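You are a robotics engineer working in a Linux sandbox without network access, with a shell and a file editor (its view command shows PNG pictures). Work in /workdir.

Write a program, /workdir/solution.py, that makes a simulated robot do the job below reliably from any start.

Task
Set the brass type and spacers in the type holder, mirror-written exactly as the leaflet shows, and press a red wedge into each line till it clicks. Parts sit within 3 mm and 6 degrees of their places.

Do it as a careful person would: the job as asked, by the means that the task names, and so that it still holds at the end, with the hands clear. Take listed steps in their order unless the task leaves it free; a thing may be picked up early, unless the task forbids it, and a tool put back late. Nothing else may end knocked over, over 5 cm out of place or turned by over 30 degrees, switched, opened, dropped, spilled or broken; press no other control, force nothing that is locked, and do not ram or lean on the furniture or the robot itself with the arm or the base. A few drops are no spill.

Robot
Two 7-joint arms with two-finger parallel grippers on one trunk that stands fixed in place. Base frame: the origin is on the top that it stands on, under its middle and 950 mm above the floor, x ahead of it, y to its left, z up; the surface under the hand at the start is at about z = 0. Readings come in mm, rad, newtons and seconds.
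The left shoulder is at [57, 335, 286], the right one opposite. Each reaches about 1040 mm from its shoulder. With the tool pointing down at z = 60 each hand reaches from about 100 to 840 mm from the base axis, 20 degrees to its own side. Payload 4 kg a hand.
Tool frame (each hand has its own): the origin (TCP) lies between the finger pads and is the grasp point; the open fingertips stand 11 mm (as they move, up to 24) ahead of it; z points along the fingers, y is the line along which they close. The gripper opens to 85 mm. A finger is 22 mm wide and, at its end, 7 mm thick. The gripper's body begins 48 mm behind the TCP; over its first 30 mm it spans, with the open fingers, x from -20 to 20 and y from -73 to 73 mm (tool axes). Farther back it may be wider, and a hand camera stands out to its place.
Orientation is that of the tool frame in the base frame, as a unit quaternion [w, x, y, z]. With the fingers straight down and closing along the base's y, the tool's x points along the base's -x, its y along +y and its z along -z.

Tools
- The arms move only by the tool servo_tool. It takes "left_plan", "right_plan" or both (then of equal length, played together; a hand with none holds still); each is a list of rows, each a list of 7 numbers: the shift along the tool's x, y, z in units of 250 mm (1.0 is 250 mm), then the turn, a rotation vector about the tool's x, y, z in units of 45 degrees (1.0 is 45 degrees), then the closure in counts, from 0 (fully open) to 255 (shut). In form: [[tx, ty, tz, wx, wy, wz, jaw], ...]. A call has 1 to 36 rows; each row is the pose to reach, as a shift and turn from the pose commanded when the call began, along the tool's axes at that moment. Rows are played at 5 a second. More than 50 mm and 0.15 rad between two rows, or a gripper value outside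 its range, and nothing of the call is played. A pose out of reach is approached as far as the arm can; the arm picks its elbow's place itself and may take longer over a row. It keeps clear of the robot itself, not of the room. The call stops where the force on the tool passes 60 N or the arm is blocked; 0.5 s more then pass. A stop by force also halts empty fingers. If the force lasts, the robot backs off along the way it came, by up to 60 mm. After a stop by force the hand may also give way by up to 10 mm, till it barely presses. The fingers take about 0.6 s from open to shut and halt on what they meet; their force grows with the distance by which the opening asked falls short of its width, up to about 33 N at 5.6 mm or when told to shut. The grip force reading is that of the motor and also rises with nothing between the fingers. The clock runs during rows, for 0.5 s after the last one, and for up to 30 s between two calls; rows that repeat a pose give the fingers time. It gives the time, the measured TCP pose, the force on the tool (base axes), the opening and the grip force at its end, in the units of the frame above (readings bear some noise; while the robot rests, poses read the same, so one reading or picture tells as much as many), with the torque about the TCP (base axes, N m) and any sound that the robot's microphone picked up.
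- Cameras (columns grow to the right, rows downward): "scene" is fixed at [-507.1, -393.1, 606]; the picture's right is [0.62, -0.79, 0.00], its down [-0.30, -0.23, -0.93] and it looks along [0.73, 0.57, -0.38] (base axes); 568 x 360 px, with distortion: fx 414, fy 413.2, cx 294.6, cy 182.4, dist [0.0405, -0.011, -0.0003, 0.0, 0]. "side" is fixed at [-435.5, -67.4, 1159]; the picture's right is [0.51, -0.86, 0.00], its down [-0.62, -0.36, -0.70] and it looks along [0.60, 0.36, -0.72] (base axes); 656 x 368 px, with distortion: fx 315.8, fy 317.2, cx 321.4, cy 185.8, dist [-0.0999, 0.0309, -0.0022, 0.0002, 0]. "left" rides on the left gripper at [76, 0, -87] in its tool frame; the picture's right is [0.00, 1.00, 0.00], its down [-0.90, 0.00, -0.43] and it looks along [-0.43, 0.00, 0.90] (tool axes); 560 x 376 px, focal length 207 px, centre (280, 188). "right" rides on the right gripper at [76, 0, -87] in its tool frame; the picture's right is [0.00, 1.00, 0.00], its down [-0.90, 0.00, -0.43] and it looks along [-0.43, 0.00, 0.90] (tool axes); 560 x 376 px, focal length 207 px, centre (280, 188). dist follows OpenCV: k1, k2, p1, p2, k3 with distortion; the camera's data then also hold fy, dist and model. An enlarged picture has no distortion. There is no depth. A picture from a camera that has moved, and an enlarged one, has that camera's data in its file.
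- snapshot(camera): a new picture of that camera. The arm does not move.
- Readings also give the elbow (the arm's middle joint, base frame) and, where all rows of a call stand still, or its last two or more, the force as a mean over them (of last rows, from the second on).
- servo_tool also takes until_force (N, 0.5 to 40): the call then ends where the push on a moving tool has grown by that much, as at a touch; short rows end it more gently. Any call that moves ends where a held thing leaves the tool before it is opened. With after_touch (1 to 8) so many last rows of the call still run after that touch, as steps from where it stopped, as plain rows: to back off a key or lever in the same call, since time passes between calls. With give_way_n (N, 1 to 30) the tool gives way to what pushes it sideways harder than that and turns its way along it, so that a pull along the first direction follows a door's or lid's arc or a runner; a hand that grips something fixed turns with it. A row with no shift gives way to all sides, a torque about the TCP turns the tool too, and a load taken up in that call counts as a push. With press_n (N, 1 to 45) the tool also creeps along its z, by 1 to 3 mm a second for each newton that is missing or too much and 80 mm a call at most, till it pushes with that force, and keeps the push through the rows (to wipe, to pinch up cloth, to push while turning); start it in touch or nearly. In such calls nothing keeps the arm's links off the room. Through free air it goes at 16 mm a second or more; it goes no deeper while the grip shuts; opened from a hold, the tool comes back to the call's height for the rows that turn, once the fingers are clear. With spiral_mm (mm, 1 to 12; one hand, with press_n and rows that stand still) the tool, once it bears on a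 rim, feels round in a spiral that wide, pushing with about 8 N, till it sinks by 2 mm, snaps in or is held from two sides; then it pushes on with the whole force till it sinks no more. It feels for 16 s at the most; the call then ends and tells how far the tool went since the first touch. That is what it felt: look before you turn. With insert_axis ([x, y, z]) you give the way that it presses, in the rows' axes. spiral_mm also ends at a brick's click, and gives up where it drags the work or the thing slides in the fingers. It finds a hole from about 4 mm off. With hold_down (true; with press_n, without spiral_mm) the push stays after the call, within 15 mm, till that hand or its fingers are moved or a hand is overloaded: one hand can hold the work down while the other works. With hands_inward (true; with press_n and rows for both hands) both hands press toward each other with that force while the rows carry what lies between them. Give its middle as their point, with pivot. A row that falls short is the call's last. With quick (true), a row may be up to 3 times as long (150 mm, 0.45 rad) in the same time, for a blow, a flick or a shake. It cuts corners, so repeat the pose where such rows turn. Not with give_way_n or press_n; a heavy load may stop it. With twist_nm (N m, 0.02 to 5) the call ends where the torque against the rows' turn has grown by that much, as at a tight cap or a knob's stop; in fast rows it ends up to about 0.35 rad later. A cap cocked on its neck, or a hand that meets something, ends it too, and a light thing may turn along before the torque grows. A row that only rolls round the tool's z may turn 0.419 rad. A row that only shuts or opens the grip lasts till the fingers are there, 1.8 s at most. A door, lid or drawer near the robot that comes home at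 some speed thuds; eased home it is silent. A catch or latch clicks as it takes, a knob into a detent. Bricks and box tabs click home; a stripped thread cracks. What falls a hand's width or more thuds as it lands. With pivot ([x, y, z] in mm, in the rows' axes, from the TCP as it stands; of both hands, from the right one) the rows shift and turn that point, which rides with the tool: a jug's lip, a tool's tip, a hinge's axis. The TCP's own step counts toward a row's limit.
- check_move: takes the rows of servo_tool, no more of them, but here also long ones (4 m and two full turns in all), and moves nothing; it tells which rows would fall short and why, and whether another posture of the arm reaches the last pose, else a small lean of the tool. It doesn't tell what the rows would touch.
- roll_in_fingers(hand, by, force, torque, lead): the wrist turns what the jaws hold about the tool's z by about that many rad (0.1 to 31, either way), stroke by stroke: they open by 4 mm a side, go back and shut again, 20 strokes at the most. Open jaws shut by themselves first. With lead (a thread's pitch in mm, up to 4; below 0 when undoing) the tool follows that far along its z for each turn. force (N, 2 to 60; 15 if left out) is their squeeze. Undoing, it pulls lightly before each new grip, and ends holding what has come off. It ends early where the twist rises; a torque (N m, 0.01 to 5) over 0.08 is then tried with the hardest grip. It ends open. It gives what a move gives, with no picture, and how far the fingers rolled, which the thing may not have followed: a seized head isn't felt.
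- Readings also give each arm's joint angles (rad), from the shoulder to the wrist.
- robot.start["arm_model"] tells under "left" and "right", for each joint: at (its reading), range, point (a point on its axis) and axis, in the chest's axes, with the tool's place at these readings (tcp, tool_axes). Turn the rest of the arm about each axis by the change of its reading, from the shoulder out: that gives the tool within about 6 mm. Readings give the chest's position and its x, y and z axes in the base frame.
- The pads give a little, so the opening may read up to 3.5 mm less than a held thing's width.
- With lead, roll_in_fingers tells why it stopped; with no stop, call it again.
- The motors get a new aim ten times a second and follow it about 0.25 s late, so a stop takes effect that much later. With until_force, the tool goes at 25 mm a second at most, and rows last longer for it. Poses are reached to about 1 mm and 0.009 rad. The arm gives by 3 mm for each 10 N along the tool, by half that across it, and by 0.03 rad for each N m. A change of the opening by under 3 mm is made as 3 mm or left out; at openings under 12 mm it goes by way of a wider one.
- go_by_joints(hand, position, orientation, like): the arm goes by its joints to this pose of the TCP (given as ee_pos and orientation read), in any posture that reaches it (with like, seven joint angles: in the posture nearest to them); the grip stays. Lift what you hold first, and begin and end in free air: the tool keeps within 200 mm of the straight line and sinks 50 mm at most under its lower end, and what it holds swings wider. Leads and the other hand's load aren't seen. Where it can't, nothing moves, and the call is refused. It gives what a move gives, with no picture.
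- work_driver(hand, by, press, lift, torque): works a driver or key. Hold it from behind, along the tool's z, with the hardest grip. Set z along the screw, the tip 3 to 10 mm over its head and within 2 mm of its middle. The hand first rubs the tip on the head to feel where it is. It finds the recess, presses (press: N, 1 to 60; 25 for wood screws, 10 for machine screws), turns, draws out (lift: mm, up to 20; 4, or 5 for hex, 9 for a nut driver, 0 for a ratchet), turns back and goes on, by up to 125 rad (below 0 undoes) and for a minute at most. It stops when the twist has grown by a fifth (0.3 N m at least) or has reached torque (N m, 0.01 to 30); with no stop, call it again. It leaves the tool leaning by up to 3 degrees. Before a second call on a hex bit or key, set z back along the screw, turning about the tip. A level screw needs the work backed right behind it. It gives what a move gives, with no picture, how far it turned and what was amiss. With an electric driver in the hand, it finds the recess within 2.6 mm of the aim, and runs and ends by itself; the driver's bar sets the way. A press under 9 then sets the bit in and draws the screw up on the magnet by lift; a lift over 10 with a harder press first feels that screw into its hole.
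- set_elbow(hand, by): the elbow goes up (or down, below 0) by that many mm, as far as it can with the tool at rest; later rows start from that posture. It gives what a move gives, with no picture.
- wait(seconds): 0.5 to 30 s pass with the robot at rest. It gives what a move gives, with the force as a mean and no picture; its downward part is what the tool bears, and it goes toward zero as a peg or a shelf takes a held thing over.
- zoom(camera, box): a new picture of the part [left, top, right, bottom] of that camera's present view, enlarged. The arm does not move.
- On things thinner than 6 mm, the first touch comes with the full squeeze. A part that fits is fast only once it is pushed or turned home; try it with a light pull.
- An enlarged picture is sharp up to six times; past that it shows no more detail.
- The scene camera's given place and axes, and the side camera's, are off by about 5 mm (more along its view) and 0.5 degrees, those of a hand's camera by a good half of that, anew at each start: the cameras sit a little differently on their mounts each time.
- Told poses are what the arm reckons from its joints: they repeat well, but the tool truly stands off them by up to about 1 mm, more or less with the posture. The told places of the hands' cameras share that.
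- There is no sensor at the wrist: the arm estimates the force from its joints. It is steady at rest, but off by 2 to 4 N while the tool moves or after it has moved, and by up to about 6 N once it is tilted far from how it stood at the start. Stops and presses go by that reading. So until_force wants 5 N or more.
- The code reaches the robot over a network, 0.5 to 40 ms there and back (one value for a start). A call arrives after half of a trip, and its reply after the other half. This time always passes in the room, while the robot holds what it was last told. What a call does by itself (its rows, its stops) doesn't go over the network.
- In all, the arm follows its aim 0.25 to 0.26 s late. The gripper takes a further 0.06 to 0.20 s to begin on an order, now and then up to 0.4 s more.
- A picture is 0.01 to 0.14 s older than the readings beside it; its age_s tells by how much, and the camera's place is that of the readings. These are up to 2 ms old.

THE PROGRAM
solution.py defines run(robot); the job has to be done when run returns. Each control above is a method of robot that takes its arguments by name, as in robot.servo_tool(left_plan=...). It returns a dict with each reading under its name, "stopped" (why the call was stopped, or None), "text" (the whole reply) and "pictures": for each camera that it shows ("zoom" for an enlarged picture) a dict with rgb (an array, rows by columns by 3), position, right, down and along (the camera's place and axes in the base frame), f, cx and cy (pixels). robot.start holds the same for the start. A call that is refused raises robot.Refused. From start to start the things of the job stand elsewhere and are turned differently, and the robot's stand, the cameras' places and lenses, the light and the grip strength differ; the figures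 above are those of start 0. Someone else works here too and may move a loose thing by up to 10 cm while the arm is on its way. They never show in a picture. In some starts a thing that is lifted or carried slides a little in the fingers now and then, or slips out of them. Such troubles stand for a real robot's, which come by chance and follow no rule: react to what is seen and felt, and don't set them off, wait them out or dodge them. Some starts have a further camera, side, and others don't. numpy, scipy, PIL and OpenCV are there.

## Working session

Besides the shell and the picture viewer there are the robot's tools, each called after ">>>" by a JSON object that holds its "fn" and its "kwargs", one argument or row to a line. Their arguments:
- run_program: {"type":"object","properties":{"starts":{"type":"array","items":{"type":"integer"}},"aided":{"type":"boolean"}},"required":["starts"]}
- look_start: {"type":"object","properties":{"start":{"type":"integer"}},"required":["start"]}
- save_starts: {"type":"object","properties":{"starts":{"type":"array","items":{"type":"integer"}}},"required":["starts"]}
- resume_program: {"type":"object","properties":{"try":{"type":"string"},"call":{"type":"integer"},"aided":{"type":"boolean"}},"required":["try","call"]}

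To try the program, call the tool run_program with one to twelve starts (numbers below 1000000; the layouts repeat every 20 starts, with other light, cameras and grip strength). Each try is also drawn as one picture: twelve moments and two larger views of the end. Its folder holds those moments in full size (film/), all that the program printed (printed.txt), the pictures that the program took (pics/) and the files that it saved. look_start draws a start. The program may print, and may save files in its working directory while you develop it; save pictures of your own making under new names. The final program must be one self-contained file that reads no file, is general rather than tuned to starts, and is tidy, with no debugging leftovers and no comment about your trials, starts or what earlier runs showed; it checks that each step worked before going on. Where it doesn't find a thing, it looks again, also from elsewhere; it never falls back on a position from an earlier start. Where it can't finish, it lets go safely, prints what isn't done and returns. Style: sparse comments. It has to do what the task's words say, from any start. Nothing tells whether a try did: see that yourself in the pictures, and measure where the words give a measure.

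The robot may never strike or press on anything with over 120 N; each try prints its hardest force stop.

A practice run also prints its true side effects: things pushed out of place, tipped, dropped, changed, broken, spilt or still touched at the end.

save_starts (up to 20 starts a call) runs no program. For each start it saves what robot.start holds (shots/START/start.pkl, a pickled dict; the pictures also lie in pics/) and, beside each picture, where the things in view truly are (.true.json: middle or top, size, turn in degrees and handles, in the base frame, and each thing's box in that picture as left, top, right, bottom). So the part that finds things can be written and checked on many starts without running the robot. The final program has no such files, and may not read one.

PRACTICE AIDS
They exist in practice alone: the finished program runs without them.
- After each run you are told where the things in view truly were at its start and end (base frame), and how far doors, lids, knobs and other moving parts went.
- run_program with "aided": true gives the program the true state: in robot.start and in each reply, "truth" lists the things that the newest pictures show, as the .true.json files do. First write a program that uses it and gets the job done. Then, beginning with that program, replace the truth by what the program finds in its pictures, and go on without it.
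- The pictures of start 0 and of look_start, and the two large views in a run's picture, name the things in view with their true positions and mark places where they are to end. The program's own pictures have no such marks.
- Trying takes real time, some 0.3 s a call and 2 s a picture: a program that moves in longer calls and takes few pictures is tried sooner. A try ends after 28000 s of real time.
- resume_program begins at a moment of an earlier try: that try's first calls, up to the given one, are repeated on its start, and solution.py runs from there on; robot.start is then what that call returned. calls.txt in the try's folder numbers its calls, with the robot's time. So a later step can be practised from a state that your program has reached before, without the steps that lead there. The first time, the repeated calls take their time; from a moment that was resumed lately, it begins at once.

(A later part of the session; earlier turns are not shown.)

```bash
cd /workdir && python - <<'E'
import glob,pickle,numpy as np,re
from t36 import holder
E=[]
for f in glob.glob('runs/0[12]*/state_start*'):
    d=pickle.load(open(f,'rb')); n=int(re.search(r'start(\d+)/',f)[1])%20; c=np.array(holder(n)['centre'][:2])
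    E.append([*(d['anchor']-c),*(d['holder'][0][:2]-c)])
E=np.array(E); print(E.mean(0).round(1),E.std(0).round(1),np.abs(E).max(0).round(1))
E
grep -n "anchor" dev/p5.py | cut -c1-170
```

```text
[-0.2  0.3 -0.2 -0.1] [2.1 2.5 0.6 0.6] [6.  6.  1.8 1.6]
92:                middle = np.r_[self.scene.anchor + [40, -150], 330]
110:        p, anchor, low = np.array(p, float), self.scene.anchor, p[2] < 320
112:            p[:2] = np.clip(p[:2], (anchor[0] - 170, max(anchor[1] - 400, -270)), anchor + [140, 20])
153:                scene.anchor = pose.p[:2] if scene.anchor is None else scene.anchor
184:        x, y = self.scene.anchor
219:        tiles = scene.anchor + tiles
222:        keep('survey%04d' % _count[0], dict(views=pack(views), anchor=scene.anchor, holder=(scene.holder.pose.p, scene.holder.pose.R), tiles=tiles, top=top, state=sna
288:            self.survey([self.to_search[:2] - scene.anchor], anywhere=True)
291:            searches.insert(0, [self.last_seen[:2] - scene.anchor])
590:                self.travel(self.lookout([*(self.scene.anchor + [40, -120]), 250], self.HOME_YAW), gap=85)
```

```bash
cd /workdir && python - <<'E'
from sub import sub
sub('p5','''            raise GiveUp("the hand's camera could not be matched to the holder")
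''','''            raise GiveUp("the hand's camera could not be matched to the holder")
        self.scene.anchor = self.scene.holder.pose.p[:2].copy()
''')
E
diff -r dev_026 dev -x res.py; ./mk.sh dbg
```

```text
diff -r -x res.py dev_026/p3.py dev/p3.py
127a128,131
> # Corners of what stands out from the hand: the cameras, the block opposite them, the finger links and the wrist.
> BULK = np.array([(x, side * y, -z) for side in (-1, 1) for x, y, depths in (
>     (94, 22, (105, 130)), (74, 47, (160, 182)), (-58, 20, (102, 136)), (20, 70, (72, 100)), (-20, 70, (72, 100)),
>     *((x, y, range(110, 390, 30)) for x, y in ((-39, 16), (-16, 39), (16, 39), (39, 16)))) for z in depths])
diff -r -x res.py dev_026/p4.py dev/p4.py
122c122,128
<     def among_tall_things(self, hand):
---
>     def trespass(self, hand, margin=12.0):
>         """How far the hand reaches into the room of the jars behind the holder (x) and of the leaflet beside it (y)."""
>         x, y, z = (hand(BULK) - [*self.anchor, 0] + [margin, margin, -margin]).T
>         by_jars, by_leaflet = z < 300, (z < 265) & (x > 0.59 * z - 65)
>         return np.array([(x[by_jars] - 230).max(initial=0), (y[by_leaflet] - 110).max(initial=0), 0])
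> 
>     def among_tall_things(self, hand, margin=0.0):
127c133
<         return max(0.0, np.minimum(beyond, 330 - z).max())
---
>         return max(*self.trespass(hand, margin), np.minimum(beyond, 330 - z).max())
142c148,149
<         return strain + 3 * max(0, 3 - room) + max(0, floor + 4 - lowest) + 12 * self.among_tall_things(hand) + repeats + brushes
---
>         cramp = 3 * max(0, 3 - room) + max(0, floor + 4 - lowest) + 12 * self.among_tall_things(hand, 8)
>         return strain + cramp + repeats + brushes
157,159c164,167
<         ranks = {grip: (self.among_tall_things(slot * grip.hand) > 0, max(15, abs(grip.tilt)))
<                  for grip in setting_grips(shape) if self.arm.reaches(slot * grip.hand, 3)}
<         return [grip for grip, rank in ranks.items() if rank == min(ranks.values())]
---
>         grips = [grip for grip in setting_grips(shape) if self.arm.reaches(slot * grip.hand, 3)]
>         cramps = {grip.tilt: self.among_tall_things(slot * grip.hand, 3) for grip in grips}
>         ranks = {tilt: (cramp // 12, max(15, abs(tilt)), cramp) for tilt, cramp in cramps.items()}
>         return [grip for grip in grips if ranks[grip.tilt] == min(ranks.values())]
diff -r -x res.py dev_026/p5.py dev/p5.py
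60a61,70
>     def way(self, goal, height):
>         """A level way to above the goal, bent where the turning hand would sweep into the tall things."""
>         corners = self.arm.route(goal, height)
>         if not self.scene.holder:
>             return corners
>         poses = self.arm.path(corners, 25, corners[0])
>         bends = np.array([self.scene.trespass(pose) for pose in poses])
>         bends = np.maximum(0, bends - np.minimum(bends[0], bends[-1]))
>         return [corners[0], *map(Pose.moved, poses, -bends), corners[-1]] if bends.max() > 2 else corners
> 
68c78
<             ways = arm.route(goal, height)
---
>             ways = self.way(goal, height)
90c100
<             first, *between, last = arm.route(goal, height)
---
>             first, *between, last = self.way(goal, height)
100,101c110,111
<         p, anchor = np.array(p, float), self.scene.anchor
<         if p[2] < 320:
---
>         p, anchor, low = np.array(p, float), self.scene.anchor, p[2] < 320
>         if low:
106a117,118
>             if low:
>                 pose = pose.moved(-self.scene.trespass(pose))
469,473c481,485
<         for lean in (0, 3, 6, 9, 12):
<             away_from_shoulder = about(np.cross(EZ, top - arm.shoulder), lean)
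<             hand = Pose(top, away_from_shoulder @ self.scene.holder.pose.R) * Pose(-6 * EX, FLIP)
<             if arm.reaches(hand, 3):
<                 break
---
>         # The hand leans away from the shoulder to reach the wedge, and toward the plain end to spare the leaflet.
>         hands = [Pose(top, about(np.cross(EZ, top - arm.shoulder), lean) @ self.scene.holder.pose.R)
>                  * Pose((5 + tilt / 4) * EX, FLIP @ about(EY, tilt)) * Pose(-11 * EX)
>                  for tilt in (0, -8, -15) for lean in (0, 3, 6, 9, 12)]
>         hand = min(hands, key=lambda hand: (not arm.reaches(hand, 3), self.scene.among_tall_things(hand) // 6))
479c491
<                 self.go(press_n=force, rest=5)
---
>                 self.go(press_n=force, insert_axis=(-hand.R[2]).tolist(), rest=5)
544a557
>         self.scene.anchor = self.scene.holder.pose.p[:2].copy()
1909 solution.py
```

>>> {"fn": "run_program", "kwargs": {
  "starts": [89,83,96,85,86,87]
}}

```text
start 89: the program ran to its end; ended at 877 s after 557 calls; force stops 0; side effects: none; picture: runs/029_start89/film.png
truly, at the start (base frame, mm): type holder middle [365.0, 296.0, 13.0], turned -86.0 degrees; brass letter u middle [306.0, -65.0, 21.0], turned -50.0 degrees; brass letter r middle [359.0, -17.0, 21.0], turned 95.0 degrees; brass letter b middle [446.0, 95.0, 21.0], turned -90.0 degrees; brass letter a middle [446.0, 135.0, 21.0], turned -90.0 degrees; brass letter n middle [377.0, 184.0, 8.0], turned -5.0 degrees; brass letter i middle [362.0, -53.0, 21.0], turned 103.0 degrees; brass letter s middle [352.0, 135.0, 21.0], turned -90.0 degrees; brass letter m middle [445.0, -65.0, 21.0], turned -90.0 degrees; brass letter o middle [399.0, 55.0, 21.0], turned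 -90.0 degrees; wide spacer middle [422.0, 171.0, 10.0], turned 177.0 degrees; brass letter t middle [352.0, 95.0, 21.0], turned -90.0 degrees; brass letter o middle [399.0, 15.0, 21.0], turned -90.0 degrees; brass letter m middle [461.0, 171.0, 12.0], turned -113.0 degrees; brass letter o middle [400.0, -65.0, 21.0], turned -19.0 degrees; thin spacer middle [312.0, -16.0, 19.0], turned -127.0 degrees
truly, at the end (base frame, mm): type holder middle [365.0, 296.0, 13.0], turned -86.0 degrees; brass letter u middle [393.0, 225.0, 28.0], turned -86.0 degrees; brass letter r middle [393.0, 242.0, 28.0], turned -86.0 degrees; brass letter b middle [391.0, 259.0, 28.0], turned -86.0 degrees; brass letter a middle [391.0, 277.0, 28.0], turned -86.0 degrees; brass letter n middle [389.0, 293.0, 28.0], turned 94.0 degrees; brass letter i middle [388.0, 305.0, 28.0], turned 94.0 degrees; brass letter s middle [387.0, 317.0, 28.0], turned -86.0 degrees; brass letter m middle [386.0, 335.0, 28.0], turned -86.0 degrees; brass letter o middle [341.0, 303.0, 28.0], turned -86.0 degrees; wide spacer middle [338.0, 347.0, 26.0], turned 94.0 degrees; brass letter t middle [344.0, 248.0, 28.0], turned -86.0 degrees; brass letter o middle [343.0, 265.0, 28.0], turned -86.0 degrees; brass letter m middle [342.0, 284.0, 28.0], turned -86.0 degrees; brass letter o middle [385.0, 354.0, 28.0], turned -86.0 degrees; thin spacer middle [339.0, 316.0, 26.0], turned -86.0 degrees
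Both lines are set and their wedges have clicked.

start 83: the program ran to its end; ended at 824 s after 542 calls; force stops 0; side effects: none; picture: runs/029_start83/film.png
truly, at the start (base frame, mm): type holder middle [358.0, 243.0, 13.0], turned -92.0 degrees; brass letter u middle [417.0, 87.0, 21.0], turned 12.0 degrees; brass letter r middle [400.0, -84.0, 21.0], turned -72.0 degrees; brass letter b middle [461.0, 39.0, 21.0], turned -93.0 degrees; brass letter a middle [463.0, 79.0, 21.0], turned -93.0 degrees; brass letter n middle [328.0, 43.0, 21.0], turned -165.0 degrees; brass letter i middle [456.0, -40.0, 21.0], turned -93.0 degrees; brass letter s middle [314.0, 7.0, 21.0], turned 62.0 degrees; brass letter m middle [451.0, -120.0, 21.0], turned -93.0 degrees; brass letter o middle [411.0, 2.0, 21.0], turned -93.0 degrees; wide spacer middle [357.0, -115.0, 19.0], turned -93.0 degrees; brass letter t middle [357.0, 1.0, 21.0], turned 89.0 degrees; brass letter o middle [409.0, -38.0, 21.0], turned -93.0 degrees; brass letter m middle [266.0, 94.0, 12.0], turned -93.0 degrees; brass letter o middle [360.0, 130.0, 11.0], turned -159.0 degrees; thin spacer middle [360.0, -75.0, 19.0], turned -93.0 degrees
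truly, at the end (base frame, mm): type holder middle [358.0, 243.0, 13.0], turned -92.0 degrees; brass letter u middle [379.0, 170.0, 28.0], turned -92.0 degrees; brass letter r middle [380.0, 186.0, 28.0], turned -92.0 degrees; brass letter b middle [381.0, 203.0, 28.0], turned -92.0 degrees; brass letter a middle [381.0, 221.0, 28.0], turned -92.0 degrees; brass letter n middle [382.0, 237.0, 28.0], turned 88.0 degrees; brass letter i middle [382.0, 249.0, 28.0], turned -92.0 degrees; brass letter s middle [383.0, 262.0, 28.0], turned -92.0 degrees; brass letter m middle [334.0, 233.0, 28.0], turned -92.0 degrees; brass letter o middle [333.0, 214.0, 28.0], turned -92.0 degrees; wide spacer middle [336.0, 296.0, 26.0], turned -92.0 degrees; brass letter t middle [332.0, 197.0, 28.0], turned -92.0 degrees; brass letter o middle [384.0, 298.0, 28.0], turned -92.0 degrees; brass letter m middle [383.0, 279.0, 28.0], turned -92.0 degrees; brass letter o middle [334.0, 252.0, 28.0], turned 88.0 degrees; thin spacer middle [335.0, 265.0, 26.0], turned -92.0 degrees
Both lines are set and their wedges have clicked.

start 96: the program ran to its end; ended at 939 s after 597 calls; force stops 0; side effects: none; picture: runs/029_start96/film.png
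truly, at the start (base frame, mm): type holder middle [350.0, 140.0, 13.0], turned -90.0 degrees; brass letter u middle [359.0, -112.0, 21.0], turned -87.0 degrees; brass letter r middle [414.0, -103.0, 21.0], turned -5.0 degrees; brass letter b middle [341.0, 23.0, 12.0], turned 87.0 degrees; brass letter a middle [449.0, -28.0, 21.0], turned -87.0 degrees; brass letter n middle [353.0, -79.0, 21.0], turned 178.0 degrees; brass letter i middle [367.0, -162.0, 21.0], turned -77.0 degrees; brass letter s middle [355.0, -32.0, 21.0], turned -87.0 degrees; brass letter m middle [459.0, -228.0, 21.0], turned -87.0 degrees; brass letter o middle [439.0, 34.0, 12.0], turned -58.0 degrees; wide spacer middle [312.0, -158.0, 19.0], turned 16.0 degrees; brass letter t middle [378.0, 23.0, 12.0], turned 127.0 degrees; brass letter o middle [408.0, -150.0, 21.0], turned -87.0 degrees; brass letter m middle [402.0, -30.0, 21.0], turned -87.0 degrees; brass letter o middle [410.0, -190.0, 21.0], turned -87.0 degrees; thin spacer middle [286.0, 28.0, 10.0], turned 2.0 degrees
truly, at the end (base frame, mm): type holder middle [350.0, 140.0, 13.0], turned -90.0 degrees; brass letter u middle [374.0, 68.0, 28.0], turned -90.0 degrees; brass letter r middle [374.0, 84.0, 28.0], turned -90.0 degrees; brass letter b middle [374.0, 101.0, 28.0], turned -90.0 degrees; brass letter a middle [374.0, 119.0, 28.0], turned -90.0 degrees; brass letter n middle [374.0, 135.0, 28.0], turned 90.0 degrees; brass letter i middle [374.0, 147.0, 28.0], turned -90.0 degrees; brass letter s middle [374.0, 160.0, 28.0], turned -90.0 degrees; brass letter m middle [374.0, 177.0, 28.0], turned -90.0 degrees; brass letter o middle [326.0, 110.0, 28.0], turned -90.0 degrees; wide spacer middle [326.0, 192.0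, 26.0], turned -90.0 degrees; brass letter t middle [326.0, 94.0, 28.0], turned -90.0 degrees; brass letter o middle [374.0, 196.0, 28.0], turned -90.0 degrees; brass letter m middle [326.0, 129.0, 28.0], turned -90.0 degrees; brass letter o middle [326.0, 148.0, 28.0], turned -90.0 degrees; thin spacer middle [326.0, 161.0, 26.0], turned -90.0 degrees
Trying again: the I slipped out of the fingers.
Trying again: the T slipped out of the fingers.
Both lines are set and their wedges have clicked.

start 85: the program ran to its end; ended at 1387 s after 798 calls; force stops 0; side effects: none; picture: runs/029_start85/film.png
truly, at the start (base frame, mm): type holder middle [375.0, 189.0, 13.0], turned -88.0 degrees; brass letter u middle [309.0, -178.0, 21.0], turned -80.0 degrees; brass letter r middle [258.0, -35.0, 9.0], turned 71.0 degrees; brass letter b middle [445.0, -25.0, 21.0], turned -90.0 degrees; brass letter a middle [445.0, 15.0, 21.0], turned -90.0 degrees; brass letter n middle [398.0, -25.0, 21.0], turned -90.0 degrees; brass letter i middle [303.0, -102.0, 21.0], turned 129.0 degrees; brass letter s middle [364.0, -70.0, 21.0], turned 0.0 degrees; brass letter m middle [388.0, -184.0, 21.0], turned -86.0 degrees; brass letter o middle [438.0, -190.0, 21.0], turned -160.0 degrees; wide spacer middle [351.0, -185.0, 19.0], turned -90.0 degrees; brass letter t middle [351.0, -25.0, 21.0], turned -90.0 degrees; brass letter o middle [405.0, -140.0, 21.0], turned 82.0 degrees; brass letter m middle [347.0, -144.0, 21.0], turned 16.0 degrees; brass letter o middle [357.0, 64.0, 12.0], turned -94.0 degrees; thin spacer middle [299.0, -138.0, 19.0], turned -40.0 degrees
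truly, at the end (base frame, mm): type holder middle [375.0, 189.0, 13.0], turned -88.0 degrees; brass letter u middle [402.0, 118.0, 28.0], turned -88.0 degrees; brass letter r middle [401.0, 135.0, 28.0], turned -88.0 degrees; brass letter b middle [400.0, 152.0, 28.0], turned -88.0 degrees; brass letter a middle [399.0, 169.0, 28.0], turned -88.0 degrees; brass letter n middle [399.0, 186.0, 28.0], turned -88.0 degrees; brass letter i middle [399.0, 198.0, 28.0], turned 92.0 degrees; brass letter s middle [398.0, 210.0, 28.0], turned -88.0 degrees; brass letter m middle [397.0, 227.0, 28.0], turned -88.0 degrees; brass letter o middle [397.0, 246.0, 28.0], turned 92.0 degrees; wide spacer middle [354.0, 121.0, 26.0], turned -88.0 degrees; brass letter t middle [353.0, 142.0, 28.0], turned -87.0 degrees; brass letter o middle [352.0, 158.0, 28.0], turned 93.0 degrees; brass letter m middle [351.0, 177.0, 28.0], turned -87.0 degrees; brass letter o middle [350.0, 196.0, 28.0], turned -87.0 degrees; thin spacer middle [350.0, 210.0, 26.0], turned -87.0 degrees
Trying again: the U slipped out of the fingers.
Trying again: the U is not where it was seen.
Trying again: the R slipped out of the fingers.
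Trying again: the M could not be lined up with its place.
Both lines are set and their wedges have clicked.

start 86: the program ran to its end; ended at 628 s after 458 calls; force stops 0; side effects: none; picture: runs/029_start86/film.png
truly, at the start (base frame, mm): type holder middle [316.0, 243.0, 13.0], turned -95.0 degrees; brass letter u middle [217.0, 63.0, 12.0], turned -1.0 degrees; brass letter r middle [348.0, -115.0, 21.0], turned -90.0 degrees; brass letter b middle [353.0, 120.0, 12.0], turned 104.0 degrees; brass letter a middle [396.0, 85.0, 21.0], turned -90.0 degrees; brass letter n middle [382.0, 39.0, 21.0], turned -177.0 degrees; brass letter i middle [395.0, -35.0, 21.0], turned -90.0 degrees; brass letter s middle [315.0, -2.0, 21.0], turned -178.0 degrees; brass letter m middle [395.0, -115.0, 21.0], turned -90.0 degrees; brass letter o middle [348.0, 5.0, 21.0], turned -90.0 degrees; wide spacer middle [253.0, -119.0, 19.0], turned -85.0 degrees; brass letter t middle [301.0, 45.0, 21.0], turned -90.0 degrees; brass letter o middle [348.0, -35.0, 21.0], turned -90.0 degrees; brass letter m middle [349.0, 85.0, 21.0], turned -90.0 degrees; brass letter o middle [264.0, 13.0, 21.0], turned 86.0 degrees; thin spacer middle [401.0, 134.0, 10.0], turned -161.0 degrees
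truly, at the end (base frame, mm): type holder middle [316.0, 243.0, 13.0], turned -95.0 degrees; brass letter u middle [333.0, 169.0, 28.0], turned -95.0 degrees; brass letter r middle [335.0, 186.0, 28.0], turned -95.0 degrees; brass letter b middle [336.0, 203.0, 28.0], turned -95.0 degrees; brass letter a middle [338.0, 220.0, 28.0], turned -95.0 degrees; brass letter n middle [339.0, 236.0, 28.0], turned 85.0 degrees; brass letter i middle [340.0, 248.0, 28.0], turned -95.0 degrees; brass letter s middle [341.0, 261.0, 28.0], turned -95.0 degrees; brass letter m middle [343.0, 278.0, 28.0], turned -95.0 degrees; brass letter o middle [292.0, 253.0, 28.0], turned -95.0 degrees; wide spacer middle [286.0, 178.0, 26.0], turned -95.0 degrees; brass letter t middle [287.0, 199.0, 28.0], turned -95.0 degrees; brass letter o middle [289.0, 215.0, 28.0], turned -95.0 degrees; brass letter m middle [291.0, 234.0, 28.0], turned -95.0 degrees; brass letter o middle [344.0, 297.0, 28.0], turned 85.0 degrees; thin spacer middle [293.0, 267.0, 26.0], turned 85.0 degrees
Both lines are set and their wedges have clicked.

start 87: the program ran to its end; ended at 600 s after 416 calls; force stops 0; side effects: none; picture: runs/029_start87/film.png
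truly, at the start (base frame, mm): type holder middle [348.0, 197.0, 13.0], turned -90.0 degrees; brass letter u middle [354.0, -55.0, 21.0], turned -40.0 degrees; brass letter r middle [462.0, -17.0, 21.0], turned -121.0 degrees; brass letter b middle [369.0, 28.0, 21.0], turned 97.0 degrees; brass letter a middle [438.0, 81.0, 12.0], turned -32.0 degrees; brass letter n middle [413.0, -14.0, 21.0], turned -94.0 degrees; brass letter i middle [319.0, -135.0, 21.0], turned -132.0 degrees; brass letter s middle [364.0, -124.0, 21.0], turned 155.0 degrees; brass letter m middle [448.0, -177.0, 21.0], turned -94.0 degrees; brass letter o middle [410.0, -54.0, 21.0], turned -94.0 degrees; wide spacer middle [355.0, -170.0, 19.0], turned -94.0 degrees; brass letter t middle [366.0, -10.0, 21.0], turned -94.0 degrees; brass letter o middle [407.0, -93.0, 21.0], turned -94.0 degrees; brass letter m middle [416.0, 26.0, 21.0], turned -94.0 degrees; brass letter o middle [404.0, -133.0, 21.0], turned -94.0 degrees; thin spacer middle [267.0, -26.0, 10.0], turned 163.0 degrees
truly, at the end (base frame, mm): type holder middle [348.0, 197.0, 13.0], turned -90.0 degrees; brass letter u middle [372.0, 124.0, 28.0], turned -90.0 degrees; brass letter r middle [372.0, 141.0, 28.0], turned -90.0 degrees; brass letter b middle [372.0, 158.0, 28.0], turned -90.0 degrees; brass letter a middle [372.0, 176.0, 28.0], turned -90.0 degrees; brass letter n middle [372.0, 192.0, 28.0], turned -90.0 degrees; brass letter i middle [372.0, 204.0, 28.0], turned -90.0 degrees; brass letter s middle [372.0, 216.0, 28.0], turned -90.0 degrees; brass letter m middle [372.0, 234.0, 28.0], turned -90.0 degrees; brass letter o middle [324.0, 205.0, 28.0], turned -90.0 degrees; wide spacer middle [324.0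, 249.0, 26.0], turned -90.0 degrees; brass letter t middle [324.0, 151.0, 28.0], turned -90.0 degrees; brass letter o middle [324.0, 167.0, 28.0], turned -90.0 degrees; brass letter m middle [324.0, 186.0, 28.0], turned -90.0 degrees; brass letter o middle [372.0, 253.0, 28.0], turned -90.0 degrees; thin spacer middle [324.0, 218.0, 26.0], turned 90.0 degrees
Both lines are set and their wedges have clicked.
```

```bash
cd /workdir; md5sum solution.py; ls -d runs/029*; python moved2.py runs/029*; for d in runs/029*; do echo "== $d"; grep -E "MISHAP|TRAVEL|UNWIND|LOST|Traceback|\] press|\] touch" $d/log.txt | cut -c1-170; done
```

```text
220e6a4b2f8e919eafa721ce959659d3  solution.py
runs/029_start83
runs/029_start85
runs/029_start86
runs/029_start87
runs/029_start89
runs/029_start96
== runs/029_start83
[281 1617] touch [ 0.36 -0.14 -0.22] [-2.   1.3  3.4]
[282 1627] press 18 [ 0.77 -0.48 -0.53] [-3.6  1.6 18.1] False
[283 1637] press 32 [ 0.53 -0.18 -1.63] [-6.4  2.7 31.4] True
[531 3025] touch [-0.33 -0.7  -0.84] [-2.4  0.9  2.4]
[532 3036] press 18 [ 0.07 -0.7  -1.14] [-4.4  1.3 16.9] False
[533 3048] press 32 [-0.13 -0.5  -2.04] [-6.3  1.6 31.8] True
== runs/029_start85
[71 612] LOST U 0.00 [339.53 -75.44  55.8 ]
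[72 615] MISHAP the U slipped out of the fingers
[209 1772] MISHAP the U is not where it was seen
[298 2274] LOST R 0.00 [262.76 -27.02  75.89]
[299 2276] MISHAP the R slipped out of the fingers
[524 3607] MISHAP the M could not be lined up with its place
[605 4068] touch [-0.49 -0.57 -0.46] [ 0.4 -0.1  2.6]
[606 4079] press 18 [ 0.05 -0.5  -1.97] [-2.8  0.  17. ] True
[787 5044] touch [ 0.14 -0.37 -0.93] [ 0.1 -0.1  3. ]
[788 5057] press 18 [ 0.51 -0.47 -1.23] [-2.2  0.8 17.4] False
[789 5072] press 32 [ 0.31 -0.2  -2.23] [-4.4  1.6 31.7] True
== runs/029_start86
[240 1438] touch [ 0.03 -0.18  0.19] [ 0.  -0.4  1.7]
[241 1449] press 18 [ 0.36 -0.25 -1.3 ] [-1.9  0.7 17.8] True
[449 2551] touch [ 0.49  0.28 -0.56] [-0.5  0.8  1.1]
== runs/029_start87
[9 83] UNWIND [46.81 16.21  8.59 78.72 -2.18 85.2  52.02]
[218 1349] touch [-0.18 -0.6  -0.45] [ 0.6 -0.5 -0.3]
[219 1357] press 18 [ 0.35 -0.67 -2.05] [-2.1  0.3 17.8] True
[406 2334] touch [ 0.48 -0.1  -0.51] [ 0.  -1.3 -0.6]
[407 2347] press 18 [ 0.75  0.07 -1.61] [-1.8 -1.3 16.2] True
== runs/029_start89
[276 1785] touch [-0.32 -0.01 -0.73] [-0.8  0.7  1.4]
[277 1795] press 18 [ 0.21 -0.28 -1.12] [-3.3  1.  19.1] False
[278 1805] press 32 [-0.09 -0.15 -2.24] [-5.2  0.2 32.3] True
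[547 3382] touch [ 0.56  0.39 -0.45] [-1.1  1.1  1.1]
[548 3393] press 18 [ 0.52  0.66 -1.35] [-3.   4.6 15.8] True
== runs/029_start96
[143 983] LOST I 0.00 [368.93 -14.66  66.8 ]
[144 986] MISHAP the I slipped out of the fingers
[274 1782] touch [ 0.29 -0.18 -0.51] [-1.8  0.   1.1]
[275 1799] press 18 [ 0.97 -1.81 -1.54] [-2.9  0.4 18.4] False
[276 1812] press 32 [ 0.93 -1.91 -2.04] [-5.6  2.1 33.5] False
[277 1826] press 45 [ 0.67 -1.91 -2.24] [-9.4  2.6 46.5] False
[296 1948] touch [-0.07 -0.27  0.07] [-0.8  0.6  2.9]
[297 1960] press 18 [ 0.1  -0.27 -0.03] [-3.7  2.2 20.3] False
[298 1971] press 32 [ 0.1  -0.37 -0.13] [-5.9  3.2 33.2] True
[330 2155] LOST T 0.00 [421.29  85.15  65.3 ]
[331 2157] MISHAP the T slipped out of the fingers
[586 3603] touch [ 0.81 -0.35 -0.12] [-0.4  0.1  2.5]
[587 3614] press 18 [ 1.15 -0.35 -0.32] [-1.2  1.5 16.3] False
[588 3625] press 32 [ 0.92 -0.22 -1.32] [-2.   2.4 30.4] True
```

View /workdir/o.png

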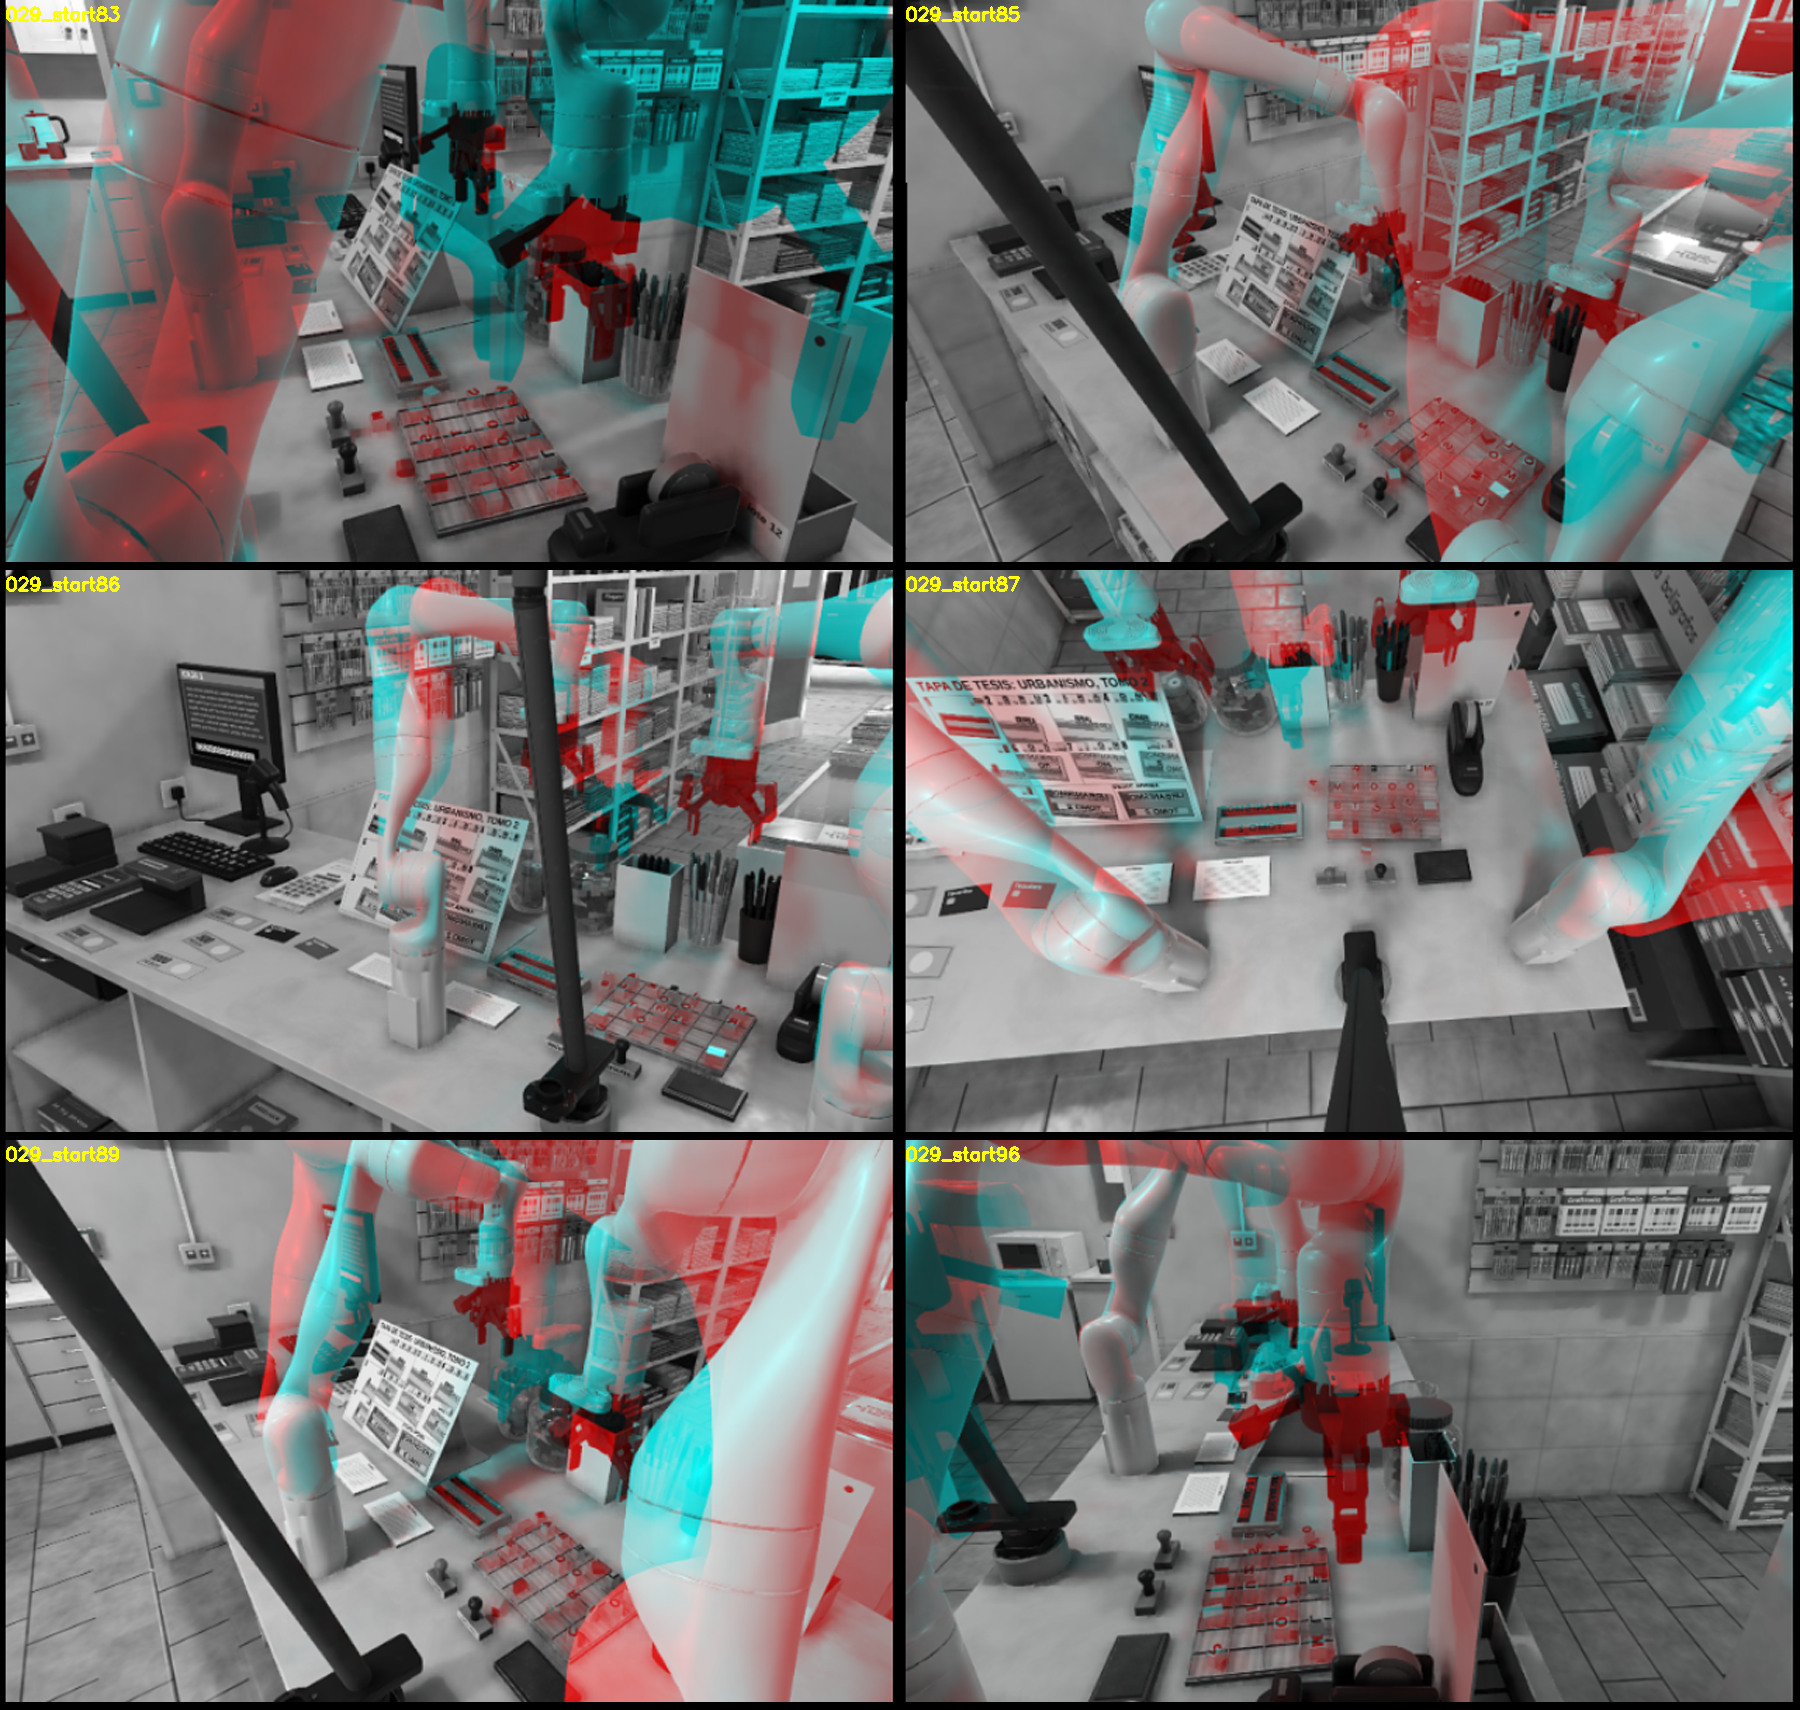

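```bash
cd /workdir && awk -F'[][ ]' '$2>=255 && $2<=300' runs/029_start96/log.txt | cut -c1-200; awk '$1>=266 && $1<=279' runs/029_start96/moves.txt | sed -E 's/ j \[[^]]*\] el \[[^]]*\]//' | cut -c1-170; echo; awk -F'[][ ]' '$2>=438 && $2<=452' runs/029_start86/log.txt | cut -c1-200;  awk '$1>=442 && $1<=451' runs/029_start86/moves.txt | sed -E 's/ j \[[^]]*\] el \[[^]]*\]//' | cut -c1-300; ls runs/029_start96/view02[6-9]* runs/029_start86/view04[45]* | tr '\n' ' '
```

```text
[255 1690] hover wedge sc 77 m 0.84 at [310.5 -73.8  19.9] up [0. 0. 1.] lean 0 low 9.2 yaw -87 shift [ 0.03  0.23 -0.  ] 0.04
[258 1702] closed 20.80 21.00 0.00 [ 0.11 -0.29  0.31] [-0.2  0.4  2.1]
[261 1723] hold 0.77 0.77 [ 0.42 -0.17 -0.43] [-0.   0.2 -0. ] across 0.62 gap 20.80
[261 1723] channel 0.71 0.72 [-0.05 -0.15  0.  ] [-0.  0. -0.]
[264 1740] lowered [-2.43 -1.08 -8.32] [-2.6  0.7  2.9]
[267 1753] hold 0.82 0.82 [ 0.33  0.31 -0.32] [0. 0. 0.] across 0.56 gap 20.80
[267 1753] channel 0.75 0.75 [0.38 0.22 0.  ] [-0.   0.   0.1]
[269 1764] lowered [-0.23 -0.24 -1.85] [-1.8  2.7  2.5]
[272 1771] channel 0.74 0.73 [-0.59 -0.11  0.  ] [-0.   0.  -0.1]
[272 1771] SET wedge 0.85 [-0.67 -0.19  1.85] [-0.  -0.   0.8]
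[272 1771] ===== wedge
[274 1782] touch [ 0.29 -0.18 -0.51] [-1.8  0.   1.1]
[275 1799] press 18 [ 0.97 -1.81 -1.54] [-2.9  0.4 18.4] False
[276 1812] press 32 [ 0.93 -1.91 -2.04] [-5.6  2.1 33.5] False
[277 1826] press 45 [ 0.67 -1.91 -2.24] [-9.4  2.6 46.5] False
[283 1843] channel 0.75 0.67 [ 0.37 -0.25  0.03] [-0.   0.   0.1]
[283 1843] ===== wedge
[294 1910]   examined wedge sc 33 m 0.64 at [373.5 215.1  26.9] up [-0. -0.  1.] lean 3 low 15.9 yaw -90 True
[296 1948] touch [-0.07 -0.27  0.07] [-0.8  0.6  2.9]
[297 1960] press 18 [ 0.1  -0.27 -0.03] [-3.7  2.2 20.3] False
[298 1971] TEXT ['heard: snap']
[298 1971] press 32 [ 0.1  -0.37 -0.13] [-5.9  3.2 33.2] True
[299 1975] ===== wide
266 servo_tool 7 t 415.0 p [374.0, 215.5, 82.4] F [-1.0, -0.6, 2.0] w 20.8 
268 servo_tool 1 t 415.9 p [374.7, 215.3, 79.2] F [-0.4, 1.4, 1.8] w 20.8 
269 servo_tool 5 t 417.4 p [374.3, 215.6, 56.2] F [-1.8, 2.7, 2.5] w 20.8 
270 servo_tool 1 t 418.3 p [374.2, 215.6, 56.0] F [-1.5, 2.1, 2.4] w 27.9 
271 servo_tool 2 t 419.2 p [374.0, 215.6, 86.0] F [-1.3, -0.9, 1.6] w 27.9 
273 servo_tool 5 t 420.8 p [373.5, 217.4, 79.3] F [-0.8, -0.4, 0.5] w 0.0 
274 servo_tool 1 t 422.3 p [374.3, 217.3, 64.8] F [-1.8, 0.0, 1.1] w 0.0 ["stopped in row 1 (left hand): the force on the tool changed by as much as was asked; the comman
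275 servo_tool 6 t 424.0 p [374.9, 215.8, 63.8] F [-2.9, 0.4, 18.4] w 0.0 
276 servo_tool 6 t 425.8 p [374.8, 215.7, 63.3] F [-5.6, 2.1, 33.5] w 0.0 
277 servo_tool 6 t 427.4 p [374.6, 215.7, 63.1] F [-9.4, 2.6, 46.5] w 0.0 
278 servo_tool 2 t 428.4 p [373.3, 218.5, 68.3] F [0.6, 1.1, -0.3] w 0.0 
279 servo_tool 2 t 429.3 p [373.0, 217.9, 134.3] F [-0.3, 1.2, 0.8] w 0.0 

[439 2496] closed 20.80 21.00 0.00 [ 0.16 -0.24  0.3 ] [-0.3  0.8  0.4]
[442 2518] hold 0.80 0.80 [ 0.02  0.2  -0.01] [-0.  -0.3 -0. ] across 0.20 gap 20.80
[442 2518] channel 0.77 0.77 [-0.1  -0.06  0.  ] [ 0.  0. -0.]
[444 2530] lowered [-0.33  0.02 -1.38] [-1.8  1.1  0.4]
[447 2540] channel 0.78 0.77 [-0.13 -0.1   0.  ] [ 0.  0. -0.]
[447 2540] SET wedge 0.83 [-0.31 -0.08  1.38] [ 0.   0.  -0.4]
[447 2540] ===== wedge
[449 2551] touch [ 0.49  0.28 -0.56] [-0.5  0.8  1.1]
443 servo_tool 1 t 612.3 p [297.6, 323.4, 77.1] F [-0.2, -2.1, 0.9] w 20.8 
444 servo_tool 5 t 613.8 p [298.6, 323.5, 53.0] F [-1.8, 1.1, 0.4] w 20.8 
445 servo_tool 1 t 615.3 p [298.6, 323.5, 53.0] F [-2.3, 0.5, 0.4] w 27.6 
446 servo_tool 2 t 616.2 p [298.8, 322.8, 83.0] F [-1.1, -0.2, 0.3] w 27.6 
448 servo_tool 5 t 617.9 p [298.3, 323.6, 77.0] F [-0.5, -0.7, 0.3] w 0.0 
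449 servo_tool 1 t 619.4 p [299.2, 324.3, 62.2] F [-0.5, 0.8, 1.1] w 0.0 ['heard: snap', "stopped in row 1 (left hand): the force on the tool changed by as much as was asked; the commanded pose now lies on the row's line, as far along as the tool got"]
450 servo_tool 2 t 620.3 p [298.5, 323.4, 85.1] F [-0.8, -0.4, 0.2] w 0.0 
451 servo_tool 2 t 621.3 p [297.4, 323.2, 133.4] F [-0.5, -0.3, -1.2] w 0.0 
runs/029_start86/view0442.pkl runs/029_start86/view0447.pkl runs/029_start86/view0453.pkl runs/029_start86/view0455.pkl runs/029_start96/view0261.pkl runs/029_start96/view0267.pkl runs/029_start96/view0272.pkl runs/029_start96/view0281.pkl runs/029_start96/view0283.pkl runs/029_start96/view0287.pkl runs/029_start96/view0289.pkl runs/029_start96/view0292.pkl runs/029_start96/view0294.pkl 
```

```bash
cd /workdir && python - <<'E'
from lib import *
T=[]
for n in (272,281,283,287,289,292,294):
    v=view('runs/029_start96',n); I=np.ascontiguousarray(v.raw['picture']['rgb'][...,::-1]); c=np.array([374,212,33.]); uv=v.pixels(c[None])[0]; K=9*v.pixel_size(c)
    T.append(np.uint8(255*(cv2.warpAffine(I,np.float32([[K,0,200-K*uv[0]],[0,K,200-K*uv[1]]]),(400,400),flags=cv2.INTER_CUBIC)/255.)**0.7))
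    cv2.putText(T[-1],str(n),(5,25),0,0.8,(0,255,255),2)
T.append(0*T[0]); cv2.imwrite('o.png',np.vstack([np.hstack(T[:4]),np.hstack(T[4:])]))
for f in glob.glob('runs/029_start96/state_wedge*'):
    d=L(f); print(f,[(t[0],t[1].round(1)) for t in d['lines'][0][-3:]],d['holder'][0])
vs=[view('runs/029_start96',n) for n in (281,283,287,289,292,294)]
p=Piece(SHAPES['wedge'],Pose([373.5,215.1,26.9],about(EZ,-90))); S=state(sorted(glob.glob('runs/029_start96/state_O*'))[0]); p.fit(vs,(1.5,1,0.6),S.holder.boxes); print(show(p),p.pose.R[:,2])
E
sed -n 296,299p runs/029_start96/moves.txt >/dev/null; awk '$1>=295 && $1<=299' runs/029_start96/moves.txt | sed -E 's/ j \[[^]]*\] el \[[^]]*\]//' | cut -c1-130; grep -h "\] press 45" runs/0[12]*/log.txt | wc -l; grep -H "\] press 45" runs/0[12]*/log.txt | cut -c1-140; grep -h "\] touch" runs/0[12]*/log.txt | wc -l
```

```text
runs/029_start96/state_wedge_0589.pkl [('M', array([-37.5,  24. ,  26.8])), ('O', array([-56.3,  24. ,  26.8])), ('wedge', array([-74.8,  24. ,  26.6]))] [350.24 140.51   0.1 ]
runs/029_start96/state_wedge_0299.pkl [('M', array([-37.5,  24. ,  26.8])), ('O', array([-56.3,  24. ,  26.8])), ('wedge', array([-74.8,  24. ,  26.6]))] [349.81 140.31   0.08]
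wedge sc   34 m 0.66 at [373.6 215.   26.9] up [-0. -0.  1.] lean 2 low 16.0 yaw -90 [ 0.   -0.04  1.  ]
295 servo_tool 8 t 461.2 p [373.2, 218.4, 77.4] F [-0.8, 0.9, 1.7] w 0.0 
296 servo_tool 1 t 462.6 p [373.5, 217.9, 63.6] F [-0.8, 0.6, 2.9] w 0.0 ["stopped in row 1 (left hand): the force on the tool cha
297 servo_tool 6 t 464.3 p [373.6, 217.9, 63.5] F [-3.7, 2.2, 20.3] w 0.0 
298 servo_tool 6 t 466.1 p [373.6, 217.8, 63.4] F [-5.9, 3.2, 33.2] w 0.0 ['heard: snap']
299 servo_tool 2 t 467.0 p [373.9, 218.9, 73.6] F [-2.8, 0.8, -0.7] w 0.0 
6
runs/011_start13/log.txt:[308 963] press 45 [ 0.54 -0.74 -1.39] [-3.9  3.2 45.8] None
runs/011_start14/log.txt:[216 677] press 45 [ 0.33  0.81 -1.44] [-5.7  3.4 44.4] None
runs/011_start15/log.txt:[295 906] press 45 [ 0.2   0.37 -1.82] [-7.7  2.6 45.2] None
runs/011_start19/log.txt:[246 752] press 45 [ 0.42 -0.22 -1.48] [-7.   3.3 46. ] None
runs/013_start41/log.txt:[525 1842] press 45 [ 0.74 -1.19 -2.47] [-5.2 -3.6 44.6] True
runs/029_start96/log.txt:[277 1826] press 45 [ 0.67 -1.91 -2.24] [-9.4  2.6 46.5] False
120
```

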